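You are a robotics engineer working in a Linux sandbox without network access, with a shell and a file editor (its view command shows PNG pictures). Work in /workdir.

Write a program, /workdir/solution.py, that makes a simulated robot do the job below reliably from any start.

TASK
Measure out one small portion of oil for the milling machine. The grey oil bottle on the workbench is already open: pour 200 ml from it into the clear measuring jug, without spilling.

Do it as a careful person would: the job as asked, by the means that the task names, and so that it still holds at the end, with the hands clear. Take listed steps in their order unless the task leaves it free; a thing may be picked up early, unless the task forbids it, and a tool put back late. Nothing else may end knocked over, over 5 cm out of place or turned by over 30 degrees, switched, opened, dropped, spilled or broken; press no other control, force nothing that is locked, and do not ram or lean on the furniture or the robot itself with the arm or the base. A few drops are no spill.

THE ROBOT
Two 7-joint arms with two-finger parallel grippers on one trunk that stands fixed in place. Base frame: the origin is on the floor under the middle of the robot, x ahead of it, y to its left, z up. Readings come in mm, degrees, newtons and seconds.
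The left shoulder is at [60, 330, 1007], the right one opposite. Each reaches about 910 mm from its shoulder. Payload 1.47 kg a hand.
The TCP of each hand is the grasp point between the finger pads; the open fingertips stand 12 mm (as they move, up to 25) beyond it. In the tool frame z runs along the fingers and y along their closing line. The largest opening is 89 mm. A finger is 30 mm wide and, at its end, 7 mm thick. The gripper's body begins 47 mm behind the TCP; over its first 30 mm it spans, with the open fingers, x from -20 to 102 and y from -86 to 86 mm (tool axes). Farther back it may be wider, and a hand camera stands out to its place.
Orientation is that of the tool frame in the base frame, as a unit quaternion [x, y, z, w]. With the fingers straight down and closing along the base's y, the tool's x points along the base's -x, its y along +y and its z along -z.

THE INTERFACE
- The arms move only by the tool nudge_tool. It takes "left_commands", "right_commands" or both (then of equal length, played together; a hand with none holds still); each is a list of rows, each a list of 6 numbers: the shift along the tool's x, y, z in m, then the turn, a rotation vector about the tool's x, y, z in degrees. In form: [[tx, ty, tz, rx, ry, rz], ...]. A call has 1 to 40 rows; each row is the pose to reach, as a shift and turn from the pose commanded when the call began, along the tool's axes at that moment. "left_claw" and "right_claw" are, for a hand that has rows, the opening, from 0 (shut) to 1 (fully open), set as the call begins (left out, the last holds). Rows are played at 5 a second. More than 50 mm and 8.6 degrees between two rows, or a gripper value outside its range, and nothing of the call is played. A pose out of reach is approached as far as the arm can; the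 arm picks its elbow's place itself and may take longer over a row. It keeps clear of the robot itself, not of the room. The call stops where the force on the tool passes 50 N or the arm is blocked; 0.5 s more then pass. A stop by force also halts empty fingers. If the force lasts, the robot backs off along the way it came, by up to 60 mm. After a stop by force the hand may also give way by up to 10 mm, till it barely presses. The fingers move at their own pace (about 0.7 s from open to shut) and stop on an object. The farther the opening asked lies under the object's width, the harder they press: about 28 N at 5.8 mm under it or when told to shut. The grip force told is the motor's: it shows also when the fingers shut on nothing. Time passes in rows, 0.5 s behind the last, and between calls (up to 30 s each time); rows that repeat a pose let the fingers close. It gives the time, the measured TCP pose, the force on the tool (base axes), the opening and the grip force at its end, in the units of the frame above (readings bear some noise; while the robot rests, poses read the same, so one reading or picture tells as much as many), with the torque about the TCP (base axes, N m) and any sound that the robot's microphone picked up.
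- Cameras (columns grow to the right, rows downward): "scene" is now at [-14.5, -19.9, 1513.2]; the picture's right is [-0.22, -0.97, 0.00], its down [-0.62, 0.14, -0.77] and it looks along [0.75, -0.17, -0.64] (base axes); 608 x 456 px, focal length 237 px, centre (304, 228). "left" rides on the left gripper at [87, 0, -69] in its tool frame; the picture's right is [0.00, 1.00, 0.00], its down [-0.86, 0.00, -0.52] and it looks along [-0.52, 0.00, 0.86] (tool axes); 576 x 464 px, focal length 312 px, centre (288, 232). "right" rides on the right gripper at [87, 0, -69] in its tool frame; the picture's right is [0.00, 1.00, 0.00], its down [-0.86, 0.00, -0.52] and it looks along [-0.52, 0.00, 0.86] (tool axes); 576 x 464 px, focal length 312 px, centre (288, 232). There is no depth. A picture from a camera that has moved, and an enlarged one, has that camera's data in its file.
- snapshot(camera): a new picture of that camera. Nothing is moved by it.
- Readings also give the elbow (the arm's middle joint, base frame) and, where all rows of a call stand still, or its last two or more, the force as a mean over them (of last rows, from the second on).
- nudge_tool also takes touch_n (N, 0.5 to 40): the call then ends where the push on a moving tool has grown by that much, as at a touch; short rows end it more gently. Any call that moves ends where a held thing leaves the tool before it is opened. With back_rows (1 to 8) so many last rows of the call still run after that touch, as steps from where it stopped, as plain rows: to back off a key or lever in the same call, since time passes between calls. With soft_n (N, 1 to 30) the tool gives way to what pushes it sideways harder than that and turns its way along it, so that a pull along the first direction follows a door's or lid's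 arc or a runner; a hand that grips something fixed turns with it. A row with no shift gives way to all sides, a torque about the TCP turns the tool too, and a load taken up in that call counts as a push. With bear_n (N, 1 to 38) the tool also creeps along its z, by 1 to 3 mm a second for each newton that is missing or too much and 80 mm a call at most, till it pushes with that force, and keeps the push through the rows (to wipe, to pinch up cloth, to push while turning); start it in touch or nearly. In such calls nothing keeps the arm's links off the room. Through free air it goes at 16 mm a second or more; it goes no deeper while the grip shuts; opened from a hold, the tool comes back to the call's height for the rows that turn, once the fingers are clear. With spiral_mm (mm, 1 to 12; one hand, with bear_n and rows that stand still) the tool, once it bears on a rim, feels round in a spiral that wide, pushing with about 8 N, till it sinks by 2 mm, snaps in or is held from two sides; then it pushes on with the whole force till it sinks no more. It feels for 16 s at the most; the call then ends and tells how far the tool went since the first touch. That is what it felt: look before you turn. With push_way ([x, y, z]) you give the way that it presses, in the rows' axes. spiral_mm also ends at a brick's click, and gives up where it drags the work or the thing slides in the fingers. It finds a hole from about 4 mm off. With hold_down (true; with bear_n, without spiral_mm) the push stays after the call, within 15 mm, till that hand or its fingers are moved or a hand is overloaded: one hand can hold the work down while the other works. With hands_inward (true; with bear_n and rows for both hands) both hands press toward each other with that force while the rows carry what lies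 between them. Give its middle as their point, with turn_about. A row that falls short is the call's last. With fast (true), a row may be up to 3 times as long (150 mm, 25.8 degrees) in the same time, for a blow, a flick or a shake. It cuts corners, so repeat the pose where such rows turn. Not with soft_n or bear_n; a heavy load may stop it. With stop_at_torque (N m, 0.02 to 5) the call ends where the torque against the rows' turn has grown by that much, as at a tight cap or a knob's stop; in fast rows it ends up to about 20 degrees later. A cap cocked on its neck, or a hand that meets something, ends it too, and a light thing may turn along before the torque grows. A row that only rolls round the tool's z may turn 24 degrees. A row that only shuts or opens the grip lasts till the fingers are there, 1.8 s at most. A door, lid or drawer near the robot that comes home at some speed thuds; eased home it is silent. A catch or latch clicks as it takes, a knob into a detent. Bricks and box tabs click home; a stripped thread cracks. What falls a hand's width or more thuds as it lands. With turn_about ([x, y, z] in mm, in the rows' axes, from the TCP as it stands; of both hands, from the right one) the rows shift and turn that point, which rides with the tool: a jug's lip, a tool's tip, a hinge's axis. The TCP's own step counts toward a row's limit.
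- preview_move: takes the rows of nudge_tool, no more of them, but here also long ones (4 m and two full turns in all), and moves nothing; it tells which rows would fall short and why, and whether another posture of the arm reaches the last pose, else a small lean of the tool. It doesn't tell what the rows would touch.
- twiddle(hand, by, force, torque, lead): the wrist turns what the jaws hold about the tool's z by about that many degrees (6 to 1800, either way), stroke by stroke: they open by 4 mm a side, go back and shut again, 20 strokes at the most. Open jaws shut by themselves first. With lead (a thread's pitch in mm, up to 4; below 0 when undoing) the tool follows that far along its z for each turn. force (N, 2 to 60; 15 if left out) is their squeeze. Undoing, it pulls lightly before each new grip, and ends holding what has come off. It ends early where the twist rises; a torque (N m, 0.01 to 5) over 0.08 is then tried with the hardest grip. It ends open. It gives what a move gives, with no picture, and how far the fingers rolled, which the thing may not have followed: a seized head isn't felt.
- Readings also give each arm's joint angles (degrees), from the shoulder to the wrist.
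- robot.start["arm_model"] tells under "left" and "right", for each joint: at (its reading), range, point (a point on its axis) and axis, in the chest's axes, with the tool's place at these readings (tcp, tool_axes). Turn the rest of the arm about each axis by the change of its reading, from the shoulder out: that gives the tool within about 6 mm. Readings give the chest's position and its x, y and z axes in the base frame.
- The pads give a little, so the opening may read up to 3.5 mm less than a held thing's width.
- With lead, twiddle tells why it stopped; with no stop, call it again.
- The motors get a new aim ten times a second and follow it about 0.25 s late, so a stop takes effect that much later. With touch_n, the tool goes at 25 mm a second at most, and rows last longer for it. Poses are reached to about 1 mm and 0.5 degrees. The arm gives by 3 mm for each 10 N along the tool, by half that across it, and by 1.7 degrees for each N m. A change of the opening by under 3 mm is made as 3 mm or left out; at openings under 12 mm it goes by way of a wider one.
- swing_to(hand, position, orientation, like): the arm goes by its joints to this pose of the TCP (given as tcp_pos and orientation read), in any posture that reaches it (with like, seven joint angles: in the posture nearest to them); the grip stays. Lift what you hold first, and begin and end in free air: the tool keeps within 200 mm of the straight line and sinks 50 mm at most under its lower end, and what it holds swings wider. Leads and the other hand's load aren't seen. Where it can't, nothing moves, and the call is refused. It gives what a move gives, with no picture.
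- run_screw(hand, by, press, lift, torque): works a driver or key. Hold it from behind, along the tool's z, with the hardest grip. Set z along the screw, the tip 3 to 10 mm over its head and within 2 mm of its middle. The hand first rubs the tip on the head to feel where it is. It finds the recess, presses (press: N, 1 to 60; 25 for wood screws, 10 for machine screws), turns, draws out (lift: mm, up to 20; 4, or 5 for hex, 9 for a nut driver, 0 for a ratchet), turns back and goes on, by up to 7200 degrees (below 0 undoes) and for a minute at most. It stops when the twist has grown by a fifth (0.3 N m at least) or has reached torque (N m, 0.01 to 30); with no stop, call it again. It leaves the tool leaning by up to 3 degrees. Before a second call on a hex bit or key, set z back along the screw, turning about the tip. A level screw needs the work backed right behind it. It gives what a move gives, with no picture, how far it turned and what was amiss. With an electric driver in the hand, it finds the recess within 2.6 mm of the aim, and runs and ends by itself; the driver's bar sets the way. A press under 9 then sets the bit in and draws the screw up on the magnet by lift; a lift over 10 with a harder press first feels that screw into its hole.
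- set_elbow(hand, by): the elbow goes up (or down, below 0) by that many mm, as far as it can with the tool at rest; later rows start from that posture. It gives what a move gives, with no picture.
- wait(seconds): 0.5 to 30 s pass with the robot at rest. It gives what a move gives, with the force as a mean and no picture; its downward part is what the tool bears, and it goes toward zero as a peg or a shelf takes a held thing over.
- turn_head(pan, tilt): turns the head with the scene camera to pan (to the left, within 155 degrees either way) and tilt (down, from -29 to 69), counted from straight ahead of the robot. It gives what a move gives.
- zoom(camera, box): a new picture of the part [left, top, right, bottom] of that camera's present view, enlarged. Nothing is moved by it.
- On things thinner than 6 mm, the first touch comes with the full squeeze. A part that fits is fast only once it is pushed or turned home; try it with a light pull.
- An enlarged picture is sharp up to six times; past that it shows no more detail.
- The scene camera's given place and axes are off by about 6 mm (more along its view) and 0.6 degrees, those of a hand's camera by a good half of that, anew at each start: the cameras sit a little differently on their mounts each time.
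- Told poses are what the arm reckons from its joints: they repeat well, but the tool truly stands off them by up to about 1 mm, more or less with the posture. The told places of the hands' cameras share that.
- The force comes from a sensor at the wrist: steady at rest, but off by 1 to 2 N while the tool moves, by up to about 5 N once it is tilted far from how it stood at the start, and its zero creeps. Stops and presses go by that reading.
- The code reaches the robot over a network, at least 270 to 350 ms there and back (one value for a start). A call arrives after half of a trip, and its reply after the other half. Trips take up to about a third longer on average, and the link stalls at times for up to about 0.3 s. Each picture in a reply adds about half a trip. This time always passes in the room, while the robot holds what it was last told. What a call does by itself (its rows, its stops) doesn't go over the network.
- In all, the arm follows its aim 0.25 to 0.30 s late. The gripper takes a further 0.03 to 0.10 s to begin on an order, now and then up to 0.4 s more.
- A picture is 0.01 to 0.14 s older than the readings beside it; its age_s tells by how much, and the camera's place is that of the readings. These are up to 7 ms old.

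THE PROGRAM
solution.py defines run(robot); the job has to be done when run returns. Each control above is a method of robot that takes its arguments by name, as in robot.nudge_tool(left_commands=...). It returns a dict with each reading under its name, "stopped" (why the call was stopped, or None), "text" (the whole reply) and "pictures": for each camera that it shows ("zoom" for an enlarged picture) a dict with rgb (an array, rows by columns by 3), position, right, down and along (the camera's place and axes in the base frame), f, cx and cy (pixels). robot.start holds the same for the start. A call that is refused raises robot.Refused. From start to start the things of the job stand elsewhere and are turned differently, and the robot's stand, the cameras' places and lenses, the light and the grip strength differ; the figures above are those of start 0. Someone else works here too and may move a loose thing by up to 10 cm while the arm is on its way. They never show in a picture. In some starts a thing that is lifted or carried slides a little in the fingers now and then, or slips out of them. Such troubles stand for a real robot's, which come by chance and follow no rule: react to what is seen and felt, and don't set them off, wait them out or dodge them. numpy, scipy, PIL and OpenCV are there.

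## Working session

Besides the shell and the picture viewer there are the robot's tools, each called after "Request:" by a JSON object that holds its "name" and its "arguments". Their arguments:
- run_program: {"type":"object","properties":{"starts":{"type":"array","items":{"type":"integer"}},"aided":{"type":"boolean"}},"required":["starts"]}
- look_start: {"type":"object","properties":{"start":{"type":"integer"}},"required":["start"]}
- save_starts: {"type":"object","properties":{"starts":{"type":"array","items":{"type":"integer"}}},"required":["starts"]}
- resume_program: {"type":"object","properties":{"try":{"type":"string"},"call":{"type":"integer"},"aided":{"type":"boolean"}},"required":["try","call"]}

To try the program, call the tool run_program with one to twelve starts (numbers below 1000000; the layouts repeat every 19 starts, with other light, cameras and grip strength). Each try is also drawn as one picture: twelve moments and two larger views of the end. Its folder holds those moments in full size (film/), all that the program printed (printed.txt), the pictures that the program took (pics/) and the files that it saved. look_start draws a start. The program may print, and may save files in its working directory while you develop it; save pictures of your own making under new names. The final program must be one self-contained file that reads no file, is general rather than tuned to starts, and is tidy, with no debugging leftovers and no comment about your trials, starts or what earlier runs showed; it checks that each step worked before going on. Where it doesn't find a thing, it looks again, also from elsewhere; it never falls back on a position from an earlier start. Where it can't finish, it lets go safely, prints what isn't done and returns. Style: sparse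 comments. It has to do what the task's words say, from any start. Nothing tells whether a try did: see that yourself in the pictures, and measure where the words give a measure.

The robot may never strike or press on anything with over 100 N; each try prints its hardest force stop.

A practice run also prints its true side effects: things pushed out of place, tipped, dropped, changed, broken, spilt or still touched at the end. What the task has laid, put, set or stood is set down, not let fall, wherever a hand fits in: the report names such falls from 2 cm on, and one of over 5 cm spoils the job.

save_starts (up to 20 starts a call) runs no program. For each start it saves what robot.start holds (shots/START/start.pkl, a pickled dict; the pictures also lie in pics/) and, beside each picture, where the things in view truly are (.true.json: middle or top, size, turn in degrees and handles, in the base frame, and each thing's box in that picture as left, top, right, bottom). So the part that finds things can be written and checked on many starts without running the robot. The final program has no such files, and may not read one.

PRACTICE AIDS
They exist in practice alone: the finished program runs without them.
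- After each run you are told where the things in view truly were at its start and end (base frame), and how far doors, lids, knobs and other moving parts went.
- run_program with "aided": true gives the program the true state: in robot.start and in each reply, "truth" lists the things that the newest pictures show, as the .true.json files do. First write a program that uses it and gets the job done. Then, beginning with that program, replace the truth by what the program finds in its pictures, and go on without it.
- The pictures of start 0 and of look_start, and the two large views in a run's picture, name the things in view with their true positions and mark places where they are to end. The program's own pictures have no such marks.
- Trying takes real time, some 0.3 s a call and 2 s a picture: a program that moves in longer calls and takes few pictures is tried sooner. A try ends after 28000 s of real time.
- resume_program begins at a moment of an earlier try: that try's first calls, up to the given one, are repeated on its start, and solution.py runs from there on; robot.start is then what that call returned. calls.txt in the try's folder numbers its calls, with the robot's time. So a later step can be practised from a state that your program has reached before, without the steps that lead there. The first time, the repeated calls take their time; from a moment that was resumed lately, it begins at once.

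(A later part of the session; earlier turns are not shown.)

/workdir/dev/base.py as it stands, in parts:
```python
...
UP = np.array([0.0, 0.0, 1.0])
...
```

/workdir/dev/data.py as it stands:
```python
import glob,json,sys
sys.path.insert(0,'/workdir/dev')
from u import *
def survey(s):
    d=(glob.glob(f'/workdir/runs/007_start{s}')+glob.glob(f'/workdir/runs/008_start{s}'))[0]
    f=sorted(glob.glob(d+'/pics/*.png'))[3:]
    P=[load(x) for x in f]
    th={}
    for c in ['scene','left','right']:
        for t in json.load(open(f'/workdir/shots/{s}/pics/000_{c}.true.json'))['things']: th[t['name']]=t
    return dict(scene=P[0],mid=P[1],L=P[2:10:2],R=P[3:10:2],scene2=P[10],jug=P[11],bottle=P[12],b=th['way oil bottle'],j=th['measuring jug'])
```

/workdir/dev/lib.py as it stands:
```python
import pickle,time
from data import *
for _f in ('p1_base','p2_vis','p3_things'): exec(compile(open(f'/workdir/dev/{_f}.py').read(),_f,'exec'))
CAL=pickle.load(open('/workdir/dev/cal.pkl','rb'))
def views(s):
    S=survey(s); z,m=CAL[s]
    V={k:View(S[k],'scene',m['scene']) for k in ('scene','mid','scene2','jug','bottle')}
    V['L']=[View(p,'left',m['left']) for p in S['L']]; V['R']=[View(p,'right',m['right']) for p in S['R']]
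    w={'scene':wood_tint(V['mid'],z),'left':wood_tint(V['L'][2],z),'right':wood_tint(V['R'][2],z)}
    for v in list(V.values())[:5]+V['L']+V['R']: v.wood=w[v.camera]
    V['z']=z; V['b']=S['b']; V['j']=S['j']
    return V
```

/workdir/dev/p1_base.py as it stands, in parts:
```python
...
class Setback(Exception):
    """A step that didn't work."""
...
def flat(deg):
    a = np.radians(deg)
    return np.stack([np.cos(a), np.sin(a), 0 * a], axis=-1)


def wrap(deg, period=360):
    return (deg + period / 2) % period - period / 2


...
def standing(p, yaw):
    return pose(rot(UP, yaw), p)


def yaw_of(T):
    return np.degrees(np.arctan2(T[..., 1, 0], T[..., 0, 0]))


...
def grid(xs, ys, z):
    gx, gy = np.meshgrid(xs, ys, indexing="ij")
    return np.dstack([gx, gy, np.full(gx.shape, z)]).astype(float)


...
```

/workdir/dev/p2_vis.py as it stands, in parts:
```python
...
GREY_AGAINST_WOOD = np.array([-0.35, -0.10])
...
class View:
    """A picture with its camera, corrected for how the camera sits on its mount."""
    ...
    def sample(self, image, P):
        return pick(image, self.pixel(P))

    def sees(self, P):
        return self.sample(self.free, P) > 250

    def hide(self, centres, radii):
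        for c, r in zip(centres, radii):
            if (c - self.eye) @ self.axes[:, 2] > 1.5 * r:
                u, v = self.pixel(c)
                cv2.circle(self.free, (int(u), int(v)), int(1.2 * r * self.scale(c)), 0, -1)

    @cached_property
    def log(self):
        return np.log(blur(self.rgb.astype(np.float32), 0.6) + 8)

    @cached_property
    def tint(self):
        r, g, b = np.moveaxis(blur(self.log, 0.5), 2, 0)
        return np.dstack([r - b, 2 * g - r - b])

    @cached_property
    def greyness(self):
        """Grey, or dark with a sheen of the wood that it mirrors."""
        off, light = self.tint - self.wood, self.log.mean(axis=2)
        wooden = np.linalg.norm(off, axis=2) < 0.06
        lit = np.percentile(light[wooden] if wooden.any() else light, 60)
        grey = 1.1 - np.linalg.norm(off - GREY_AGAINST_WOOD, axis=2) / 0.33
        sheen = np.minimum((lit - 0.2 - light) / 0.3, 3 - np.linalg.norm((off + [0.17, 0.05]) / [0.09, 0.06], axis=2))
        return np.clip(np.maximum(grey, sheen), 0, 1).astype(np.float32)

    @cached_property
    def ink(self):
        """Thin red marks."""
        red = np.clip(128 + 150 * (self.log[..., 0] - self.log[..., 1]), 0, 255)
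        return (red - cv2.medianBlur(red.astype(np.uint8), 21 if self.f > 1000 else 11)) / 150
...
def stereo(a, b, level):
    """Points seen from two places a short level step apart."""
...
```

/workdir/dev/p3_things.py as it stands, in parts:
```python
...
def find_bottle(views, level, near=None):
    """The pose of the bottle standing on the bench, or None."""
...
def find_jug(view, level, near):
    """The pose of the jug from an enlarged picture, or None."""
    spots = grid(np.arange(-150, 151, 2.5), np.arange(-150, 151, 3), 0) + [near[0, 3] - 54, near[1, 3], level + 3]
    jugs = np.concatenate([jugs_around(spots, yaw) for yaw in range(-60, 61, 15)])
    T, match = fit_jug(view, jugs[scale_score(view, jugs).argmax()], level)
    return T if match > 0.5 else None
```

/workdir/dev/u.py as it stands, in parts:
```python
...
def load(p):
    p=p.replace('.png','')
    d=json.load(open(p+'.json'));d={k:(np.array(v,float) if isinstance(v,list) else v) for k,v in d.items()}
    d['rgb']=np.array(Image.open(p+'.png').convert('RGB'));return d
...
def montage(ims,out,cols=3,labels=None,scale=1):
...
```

View /tmp/m.png

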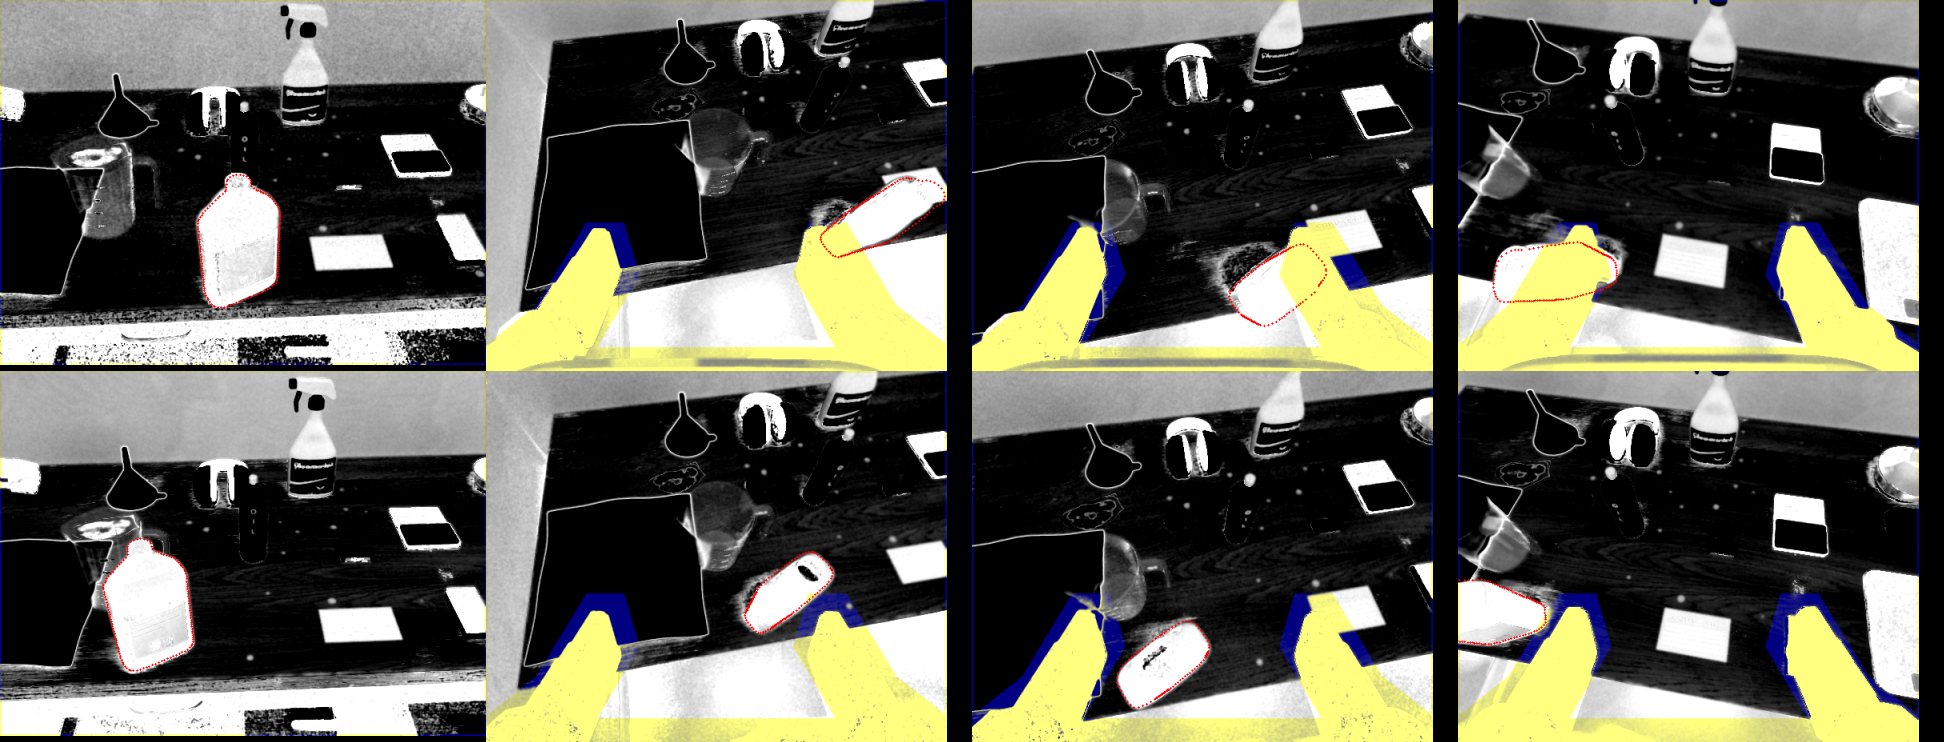

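```bash
cd /workdir/dev; python3 - <<'E'
s=open('p2_vis.py').read()
old=s[s.index('        """Grey, or dark'):s.index("    @cached_property\n    def ink")]
s=s.replace(old,'''        off, light = self.tint - self.wood, self.log.mean(axis=2)
        grey = 1.1 - np.linalg.norm(off - GREY_AGAINST_WOOD, axis=2) / 0.33
        wooden = np.linalg.norm(off, axis=2) < 0.06
        if self.camera != "scene" and wooden.any():
            # Seen at a slant, the bottle's walls are dark and mirror the wood.
            dark = (np.percentile(light[wooden], 60) - 0.2 - light) / 0.3
            sheen = 3 - np.linalg.norm((off + [0.17, 0.05]) / [0.09, 0.06], axis=2)
            grey = np.maximum(grey, np.minimum(dark, sheen))
        return np.clip(grey, 0, 1).astype(np.float32)

''')
open('p2_vis.py','w').write(s)
E
cat > p4_room.py <<'E'


# ---------------------------------------------------------------- the room

def local(T, P):
    return (P - T[:3, 3]) @ T[:3, :3]


def outside(*excess):
    """Distance from a shape, given how far a point lies beyond it along its axes."""
    excess = np.array(excess)
    return np.linalg.norm(np.maximum(excess, 0), axis=0) + np.minimum(excess.max(axis=0), 0)


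def off_jug(T, P):
    x, y, z = np.moveaxis(local(T, P), -1, 0)
    above = z - JUG_HEIGHT - 2
    return np.min([outside(np.hypot(x, y) - 52 - 0.056 * np.clip(z, 0, JUG_HEIGHT), above),
                   outside(np.hypot(x, y - 50) - 20, above),
                   outside(np.abs(x) - 9, np.abs(y + 78) - 27, z - 135)], axis=0)


def off_bottle(T, P):
    x, y, z = np.moveaxis(local(T, P), -1, 0)
    body = outside(np.abs(x) - 46, np.abs(y) - 17, z - 178) - 12
    return np.minimum(np.maximum(body, (np.abs(x) + z - 213) * 0.707), outside(np.hypot(x, y) - 17, z - LIP[2]))


class Room:
    """The bench and what stands on it, apart from the bottle and the jug."""
    CELL, CORNER, SHAPE = 10.0, np.array([250.0, -850.0]), (100, 165)

    def __init__(self, clouds, head, level, bottle, jug):
        self.level, self.jug = level, jug
        P = np.concatenate(clouds)
        cell = np.round((P[:, :2] - self.CORNER) / self.CELL).astype(int)
        inside = np.all((cell >= 0) & (cell < self.SHAPE), axis=1)
        P, cell = P[inside], cell[inside]
        layer = np.round((P[:, 2] - level) / self.CELL).astype(int)
        centres = grid(*[self.CORNER[k] + self.CELL * np.arange(self.SHAPE[k]) for k in (0, 1)], level)

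        top = np.zeros(self.SHAPE)
        np.add.at(top, tuple(cell[layer == 0].T), 1)
        top = ndimage.binary_opening(top > 10, np.ones((3, 3)))
        if top.sum() < 1500:
            raise Setback("too little of the bench is seen")
        self.front = centres[np.argmax(top.sum(axis=1) > 25), 0, 0]
        self.right, self.left = centres[0, np.flatnonzero(top.sum(axis=0) > 8)[[0, -1]], 1]
        bench = ((centres[..., 0] >= self.front) & (centres[..., 1] <= self.left) & (centres[..., 1] >= self.right))

        other = (layer > 1) & (layer < 32) & (off_bottle(bottle, P) > 28) & (off_jug(jug, P) > 22)
        count = np.zeros(self.SHAPE + (32,))
        np.add.at(count, (*cell[other].T, layer[other]), 1)
        pieces, _ = ndimage.label(count >= 6, np.ones((3, 3, 3)))
        solid = (pieces > 0) & (np.bincount(pieces.ravel(), count.ravel())[pieces] > 250) & bench[..., None]
        self.height = (solid * np.arange(32)).max(axis=2)
        air = (np.arange(50) > self.height[..., None]) | (self.height[..., None] == 0)
        self.field = ndimage.distance_transform_edt(air) * self.CELL - 6

        wooden = np.linalg.norm(head.sample(head.tint, centres) - head.wood, axis=2) < 0.15
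        unseen = ~head.sees(centres) & top
        vacated = off_bottle(bottle, centres[:, :, None] + np.linspace(0, 0.4, 25)[:, None]
                             * (head.eye - centres)[:, :, None]).min(axis=2) < 8
        bare = ndimage.binary_closing(wooden | unseen | vacated) & bench & (self.height == 0)
        self.bare = ndimage.distance_transform_edt(bare) * self.CELL - 5

    def index(self, P):
        return (np.moveaxis(P, -1, 0).T - np.r_[self.CORNER, self.level]).T / self.CELL

    def off_things(self, P):
        clutter = ndimage.map_coordinates(self.field, self.index(P), order=1, mode="nearest")
        return np.minimum(clutter, off_jug(self.jug, P))

    def off_furniture(self, P):
        """From the bench, a wall that may stand beyond its left end, and the robot's trunk."""
        x, y, z = np.moveaxis(P, -1, 0)
        return np.minimum(outside(self.front - 10 - x, z - self.level), self.left + 85 - y)

    def off_edge(self, P):
        """How far the bare bench reaches around P."""
        return ndimage.map_coordinates(self.bare, self.index(P)[:2], order=1, mode="nearest")
E
sed -i "s/'p3_things')/'p3_things','p4_room')/" lib.py
cat > t5.py <<'E'
from lib import *
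ims=[];R={}
for s in range(18):
    V=views(s); b=V['b']; z=V['z']; t=time.time()
    vs=[V['mid'],V['L'][0],V['L'][2],V['R'][0],V['R'][2]]
    T=find_bottle(vs,z); j=np.array(V['j']['centre'][:2]);J=find_jug(V['jug'],z,standing(np.r_[j+[30,-20],z],0))
    t=time.time();C=[stereo(h[a],h[b_],z) for h in (V['L'],V['R']) for a,b_ in ((0,1),(3,2))]; t1=time.time()-t
    r=Room(C,V['scene2'],z,T,J)
    R[s]=(r.__dict__,T)
    print(s,'%.1f %.1f'%(t1,time.time()-t-t1),r.front-j[0],r.left-j[1],r.right-j[1],T[:2,3]-b['centre'][:2],wrap(yaw_of(T)-b['yaw'],180).round(1))
    im=cv2.applyColorMap((r.height*8).astype(np.uint8),cv2.COLORMAP_JET)[...,::-1].copy(); im[r.height==0]=0; im[r.bare>0]=90
    cen=grid(*[r.CORNER[k]+10*np.arange(r.SHAPE[k]) for k in (0,1)],z+100)
    im[off_jug(J,cen)<0]=(255,0,255); im[off_bottle(T,cen)<0]=255
    ims.append(cv2.resize(im[::-1,::-1],None,fx=3,fy=3,interpolation=cv2.INTER_NEAREST))
montage(ims,'/tmp/m.png',4,list(range(18)))
pickle.dump(R,open('rooms.pkl','wb'))
E
python3 t5.py
```

```text
0 1.4 0.4 -198.0 396.0 -854.0 [-3.6  2.8] 0.7
1 1.5 0.4 -198.0 396.0 -954.0 [-1.4 -0.3] 0.3
2 1.4 0.4 -188.0 396.0 -944.0 [ 3.5 -0.7] -1.0
3 1.4 0.4 -208.0 226.0 -1104.0 [1.7 0.7] 0.3
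4 1.2 0.4 -198.0 396.0 -954.0 [-1.5  1.2] -0.6
5 1.3 0.4 -188.0 396.0 -1104.0 [4.6 0.6] 0.2
6 1.2 0.4 -198.0 396.0 -1054.0 [-1.8  1.4] 0.6
7 1.3 0.4 -188.0 396.0 -1054.0 [-0.8  0.3] 0.6
8 1.4 0.4 -198.0 396.0 -954.0 [2.  0.4] -0.1
9 1.4 0.5 -188.0 396.0 -1054.0 [4.3 1.7] 1.0
10 1.4 0.5 -198.0 396.0 -1054.0 [-2.3 -1.1] 0.4
11 1.3 0.4 -198.0 396.0 -1004.0 [ 0.4 -0.8] -0.2
12 1.3 0.5 -198.0 396.0 -954.0 [-0.1  1.6] 0.4
13 1.3 0.4 -198.0 386.0 -954.0 [-1.  -2.8] -0.3
14 1.3 0.4 -208.0 396.0 -964.0 [-1. -1.] 1.1
15 1.3 0.4 -208.0 396.0 -934.0 [ 0.1 -2. ] 0.4
16 1.2 0.4 -198.0 396.0 -1004.0 [1.  0.6] -0.6
17 1.4 0.3 -198.0 396.0 -954.0 [ 0.9 -1.6] -0.4
```

View /tmp/m.png

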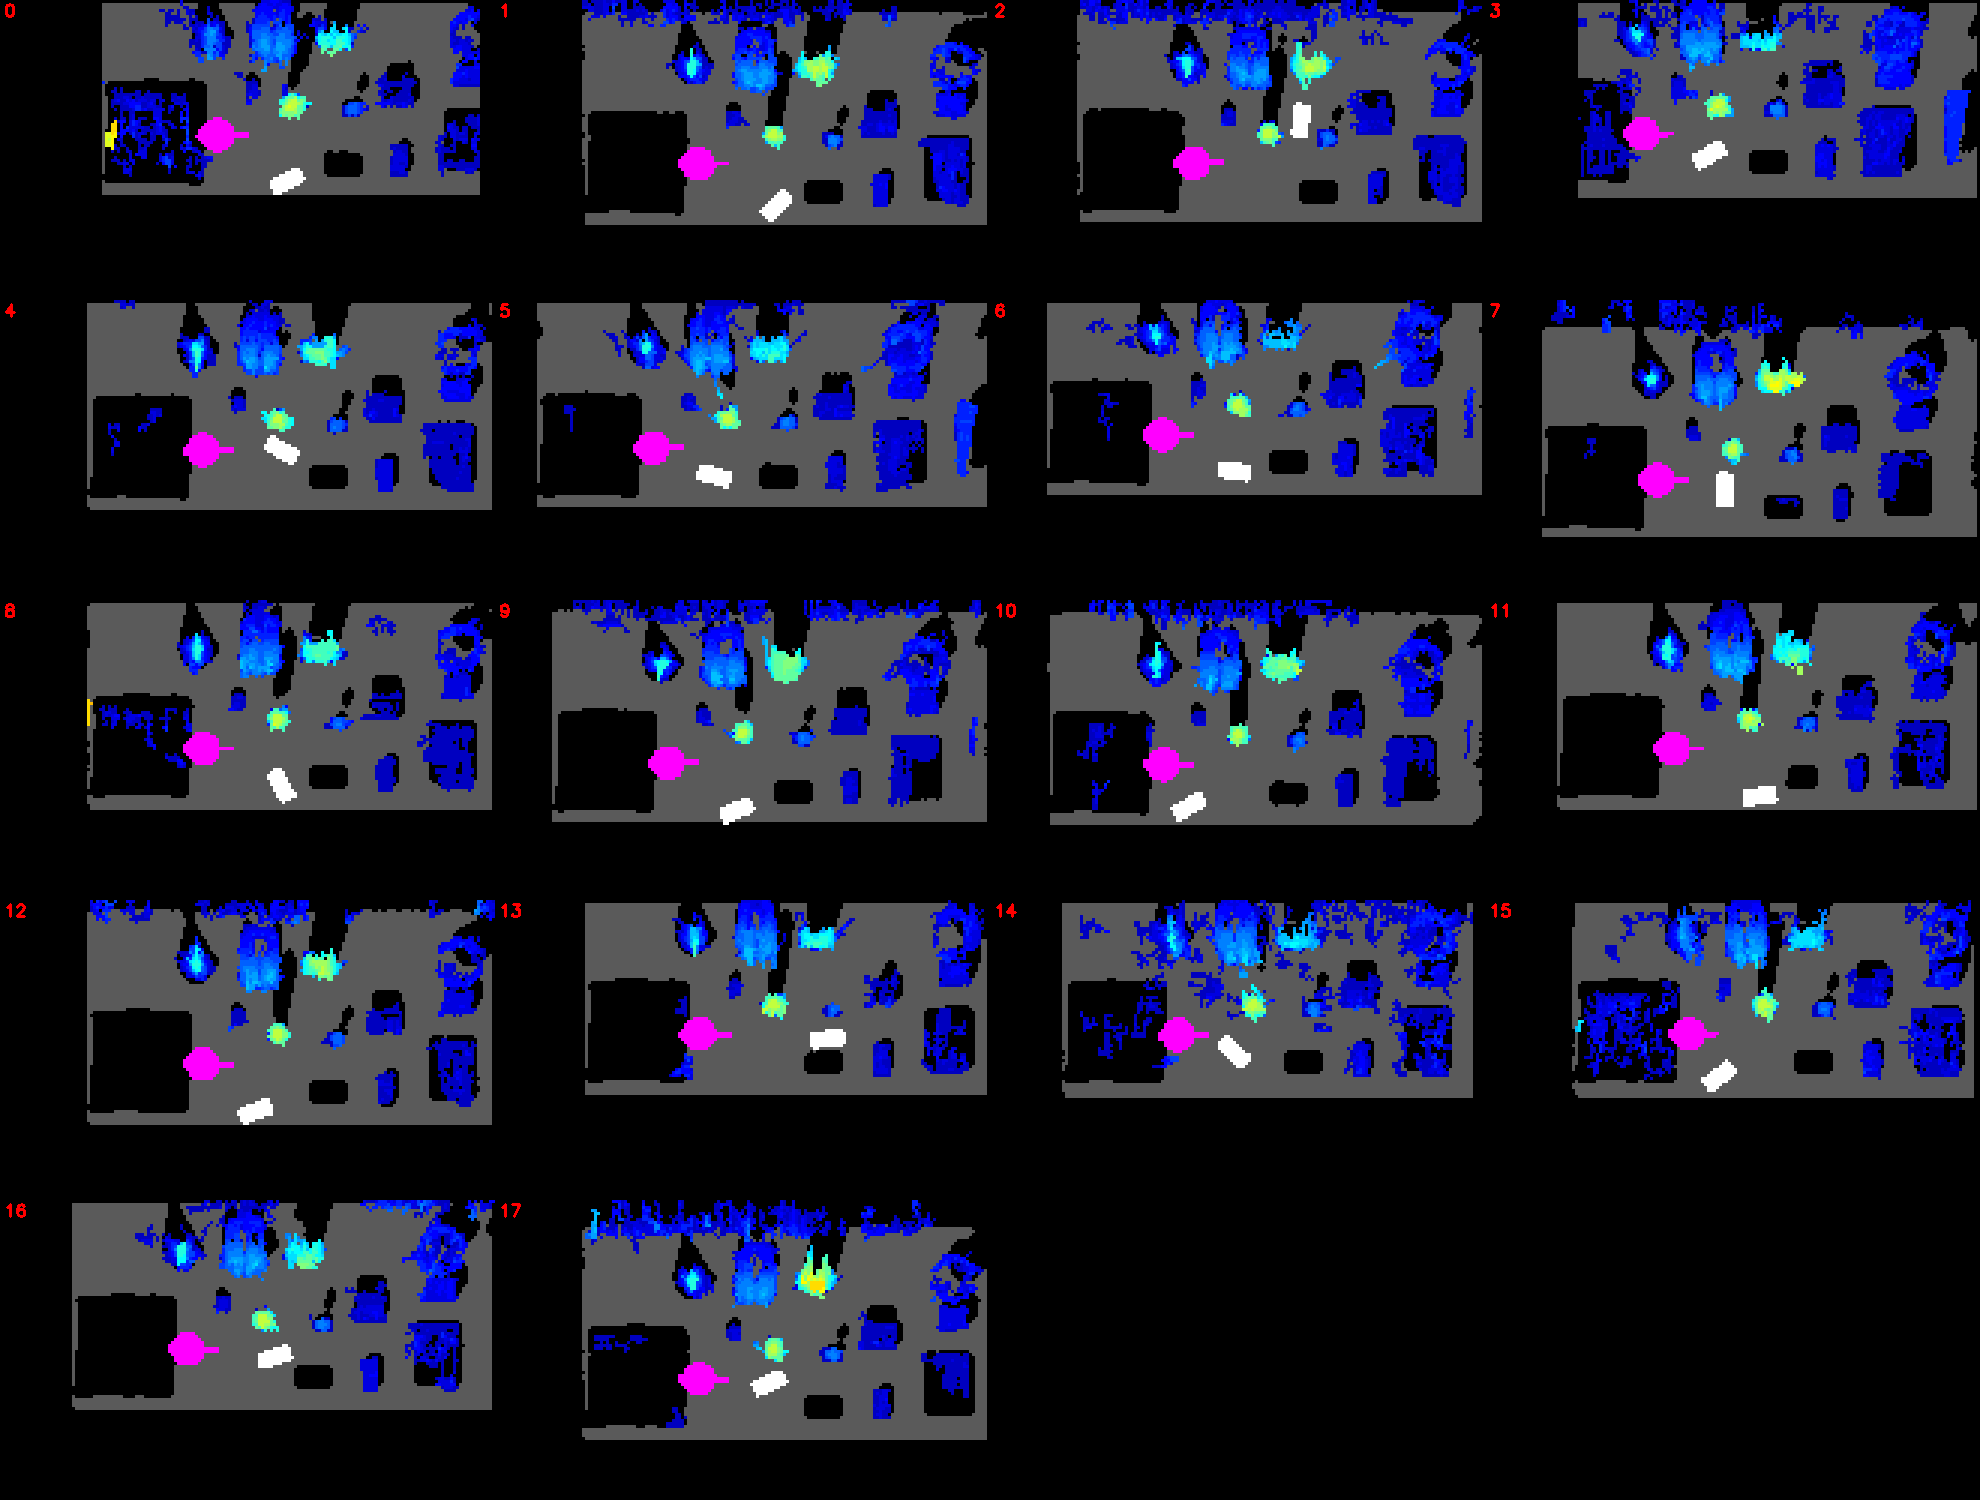

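```bash
cd /workdir/dev; python3 - <<'E'
s=open('p4_room.py').read()
a=s.index("    def __init__(self, clouds"); b=s.index("    def index(")
s=s[:a]+'''    def __init__(self, clouds, views, level, bottle, jug):
        self.level, self.jug = level, jug
        cells = grid(*[self.CORNER[k] + self.CELL * np.arange(self.SHAPE[k]) for k in (0, 1)], level)
        wooden = np.any([v.sees(cells) & (np.linalg.norm(v.sample(v.tint, cells) - v.wood, axis=2) < 0.12)
                         for v in views], axis=0)
        top = ndimage.binary_opening(self.tally(np.concatenate(clouds))[..., 0] > 10, np.ones((3, 3)))
        if (top & wooden).sum() < 1500:
            raise Setback("too little of the bench is seen")
        self.front = cells[np.argmax(top.sum(axis=1) > 25), 0, 0]
        bench = cells[..., 0] >= self.front
        spread = ndimage.binary_opening(wooden & bench, np.ones((3, 3))).sum(axis=0)
        self.left = cells[0, np.flatnonzero(spread > 8)[-1], 1]
        bench &= cells[..., 1] <= self.left

        heights = []
        for P in clouds:
            count = self.tally(P[(off_bottle(bottle, P) > 28) & (off_jug(jug, P) > 22)])
            heights.append(((count >= 5) * np.arange(count.shape[2])).max(axis=2))
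        seconded = np.sort([ndimage.maximum_filter(h, 3) for h in heights], axis=0)[-2]
        self.height = np.minimum(np.max(heights, axis=0), seconded + 2) * (seconded > 1) * bench
        air = (np.arange(50) > self.height[..., None]) | (self.height[..., None] == 0)
        self.field = ndimage.distance_transform_edt(air) * self.CELL - 6
        bare = (wooden | (off_bottle(bottle, cells + 20 * UP) < 20)) & bench & (self.height < 3)
        self.bare = ndimage.distance_transform_edt(bare) * self.CELL - 5

    def tally(self, P):
        i, size = np.round(self.index(P)).astype(int), np.r_[self.SHAPE, 32]
        count = np.zeros(size)
        np.add.at(count, tuple(i[:, np.all((i.T >= 0) & (i.T < size), axis=1)]), 1)
        return count

'''+s[b:]
s=s.replace("return (np.moveaxis(P, -1, 0).T - np.r_[self.CORNER, self.level]).T / self.CELL","return np.moveaxis(P - np.r_[self.CORNER, self.level], -1, 0) / self.CELL")
open('p4_room.py','w').write(s)
s=open('t5.py').read()
s=s.replace("Room(C,V['scene2']","Room(C,vs+[V['scene2']]").replace("r.right-j[1],","").replace("im[r.bare>0]=90","im[(r.bare>0)&(r.height==0)]=90")
open('t5.py','w').write(s)
E
python3 t5.py | cut -c1-40
```

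```text
0 1.4 0.5 -198.0 396.0 [-3.6  2.8] 0.7
1 1.4 0.4 -198.0 386.0 [-1.4 -0.3] 0.3
2 1.4 0.4 -188.0 386.0 [ 3.5 -0.7] -1.0
3 1.4 0.4 -208.0 396.0 [1.7 0.7] 0.3
4 1.4 0.5 -198.0 396.0 [-1.5  1.2] -0.6
5 1.2 0.4 -188.0 396.0 [4.6 0.6] 0.2
6 1.2 0.4 -198.0 396.0 [-1.8  1.4] 0.6
7 1.3 0.4 -188.0 396.0 [-0.8  0.3] 0.6
8 1.2 0.4 -198.0 386.0 [2.  0.4] -0.1
9 1.3 0.4 -188.0 396.0 [4.3 1.7] 1.0
10 1.3 0.4 -198.0 386.0 [-2.3 -1.1] 0.4
11 1.3 0.4 -198.0 396.0 [ 0.4 -0.8] -0.2
12 1.2 0.4 -198.0 396.0 [-0.1  1.6] 0.4
13 1.3 0.4 -198.0 386.0 [-1.  -2.8] -0.3
14 1.3 0.4 -208.0 396.0 [-1. -1.] 1.1
15 1.2 0.4 -208.0 386.0 [ 0.1 -2. ] 0.4
16 1.2 0.4 -198.0 396.0 [1.  0.6] -0.6
17 1.3 0.3 -198.0 386.0 [ 0.9 -1.6] -0.4
```

View /tmp/m.png

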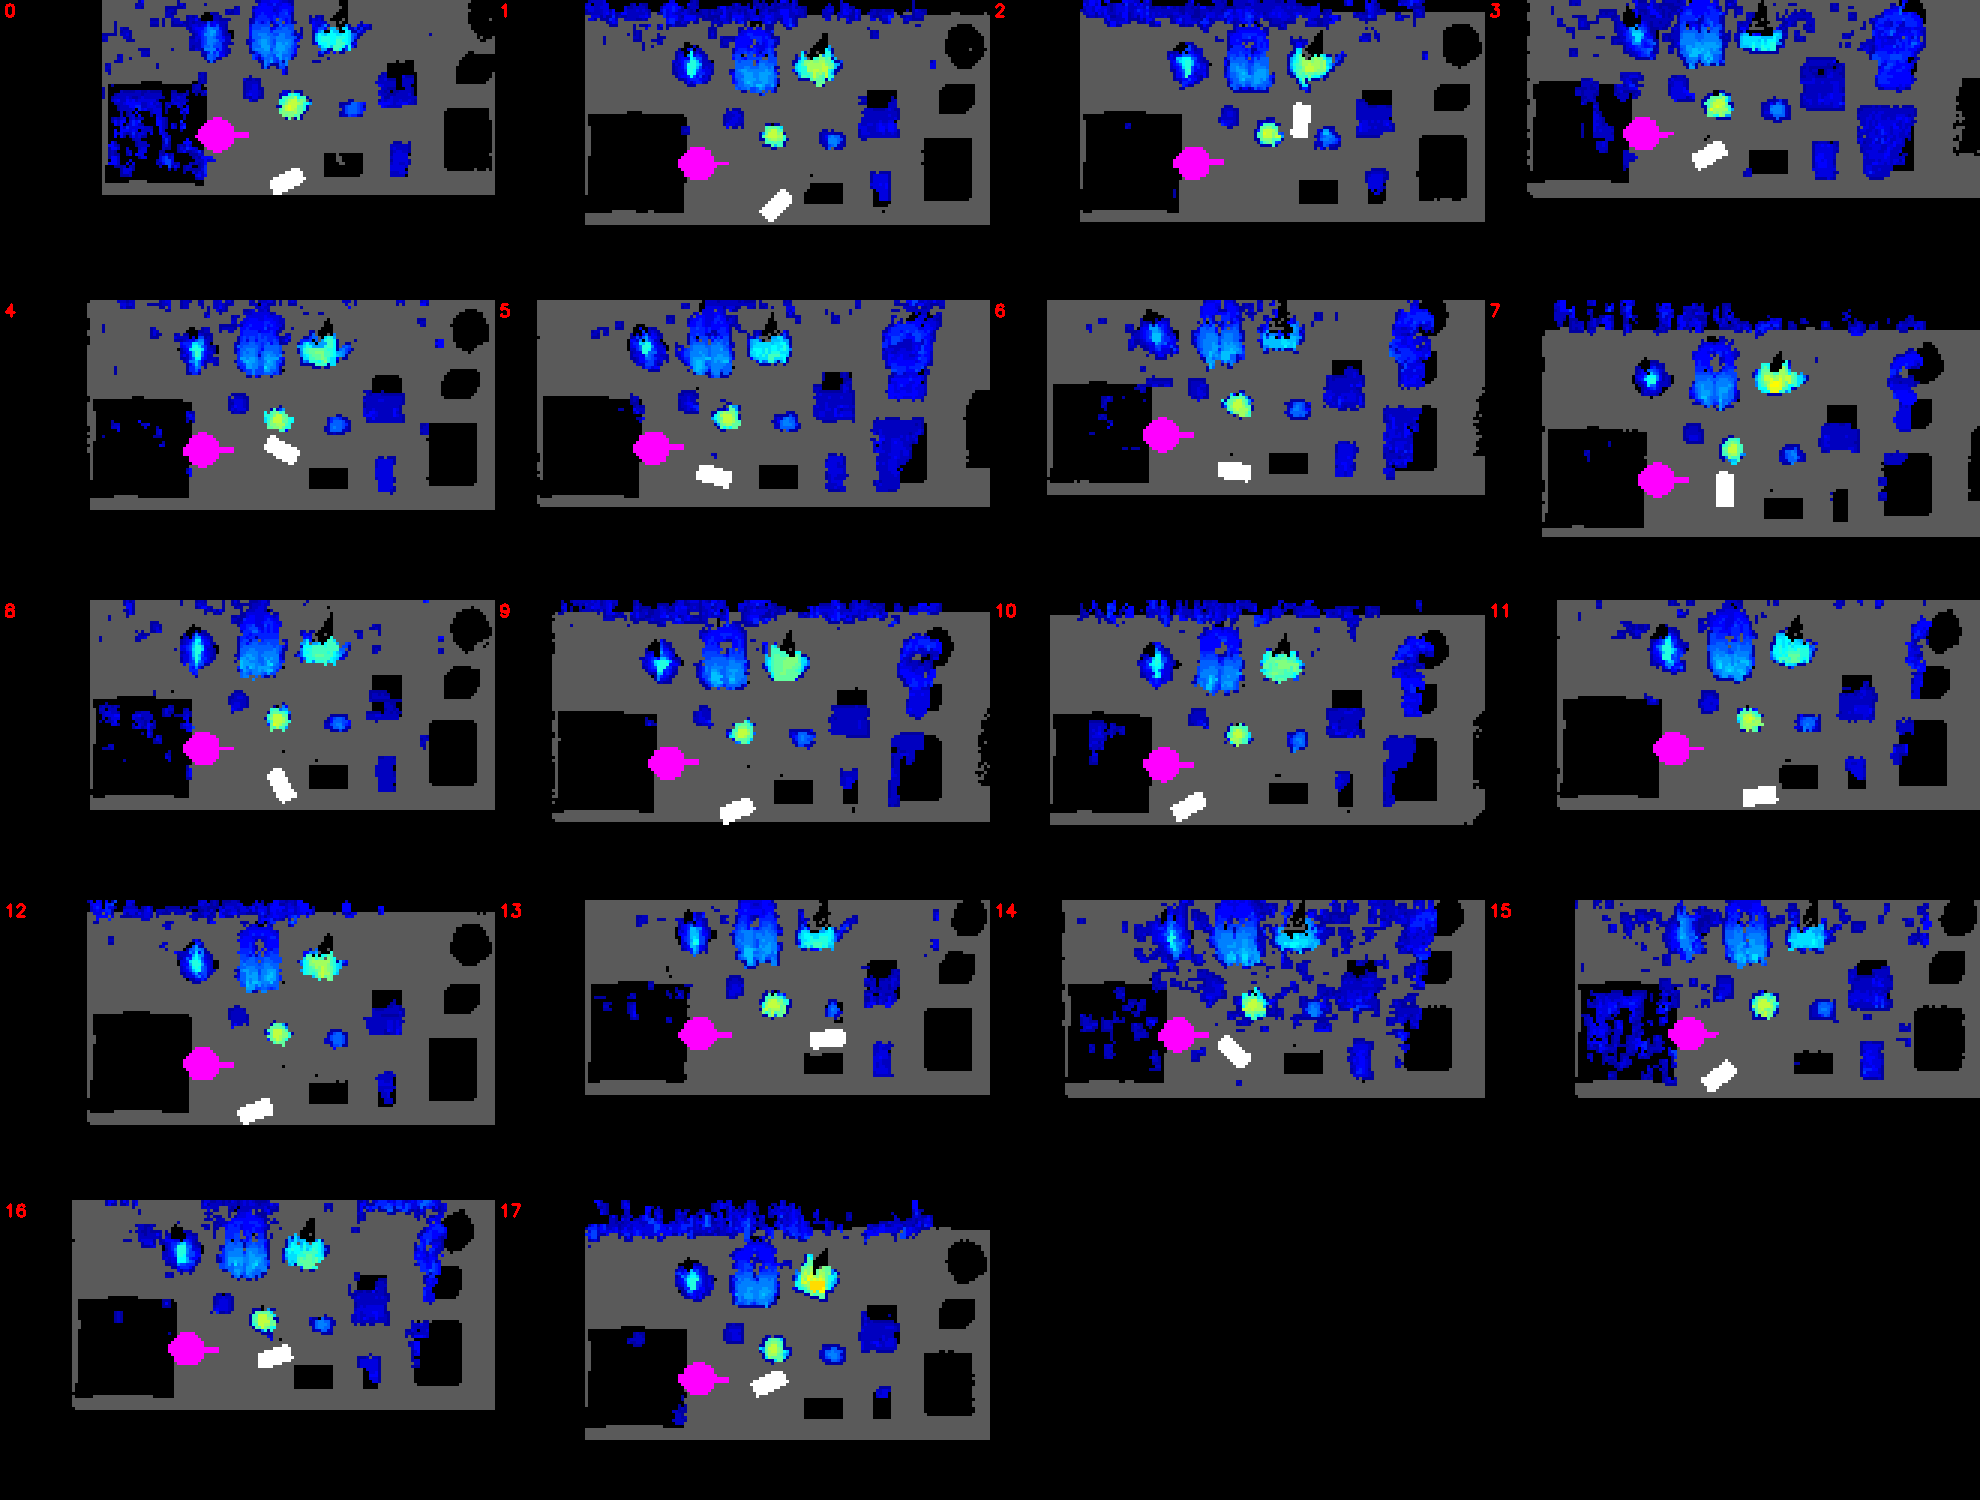

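```bash
cd /workdir/dev; python3 - <<'E'
s=open('p4_room.py').read()
s=s.replace('''        self.height = np.minimum(np.max(heights, axis=0), seconded + 2) * (seconded > 1) * bench
''','''        self.height = np.minimum(np.max(heights, axis=0), seconded + 3) * bench
        self.height[self.height < np.where(wooden, 4, 2)] = 0
''').replace("& bench & (self.height < 3)","& bench & (self.height == 0)")
open('p4_room.py','w').write(s)
E
cat > t6.py <<'E'
from lib import *
m=CAL[1][1]; z=CAL[1][0]
fs=sorted(glob.glob('/workdir/runs/006_start1/pics/*zoom.png'))
P=[load(f) for f in fs]; V=[View(p,'scene',m['scene']) for p in P if p['position'][2]>1400]
V2=[View(load('/workdir/runs/005_start1/pics/%s_zoom'%k),'scene',m['scene']) for k in ('025','081')]
def prof(v,J,a0,span,img):
    zs=np.arange(-4,60,0.25); ang=a0+np.linspace(-span,span,41)
    P=(51+0.056*zs-1.0)[:,None,None]*flat(ang)+(J[:3,3]+zs[:,None]*J[:3,2])[:,None]
    return zs,v.sample(img,P)
ims=[]
for ref,seq in ((V[0],[V[k] for k in (6,7,8,9,10)]),(V2[0],V2[1:])):
    J=find_jug(ref,z,standing([698,120,z],0)); print(J[:3,3],np.degrees(J[:2,2]),yaw_of(J))
    d=J[:3,3]-ref.eye; a0=np.degrees(np.arctan2(d[1],d[0]))
    for v in seq:
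        zs,far=prof(v,J,a0,50,v.log-ref.log); zs,near=prof(v,J,a0+180,45,v.log-ref.log)
        far=np.median(far,1); near=np.median(near,1)
        im=np.full((300,512,3),255,np.uint8)
        for c,col in enumerate(((255,0,0),(0,160,0),(0,0,255))):
            cv2.polylines(im,[np.c_[np.arange(len(zs))*2,20-far[:,c]*250].astype(np.int32)],False,col,1)
            cv2.polylines(im,[np.c_[np.arange(len(zs))*2,20-near[:,c]*250].astype(np.int32)],False,col,2)
        for zz in range(0,60,5): cv2.line(im,((zz+4)*8,0),((zz+4)*8,300),(200,200,200) if zz%10 else (120,120,120),1)
        ims.append(im)
montage(ims,'/tmp/m.png',3)
E
python3 t6.py
```

```text
[695.2 120.3 885.2] [ 0.2 -2.1] 0.013595924242906914
[696.1 121.5 883.6] [ 0.5 -1.9] 0.9098425945879222
```

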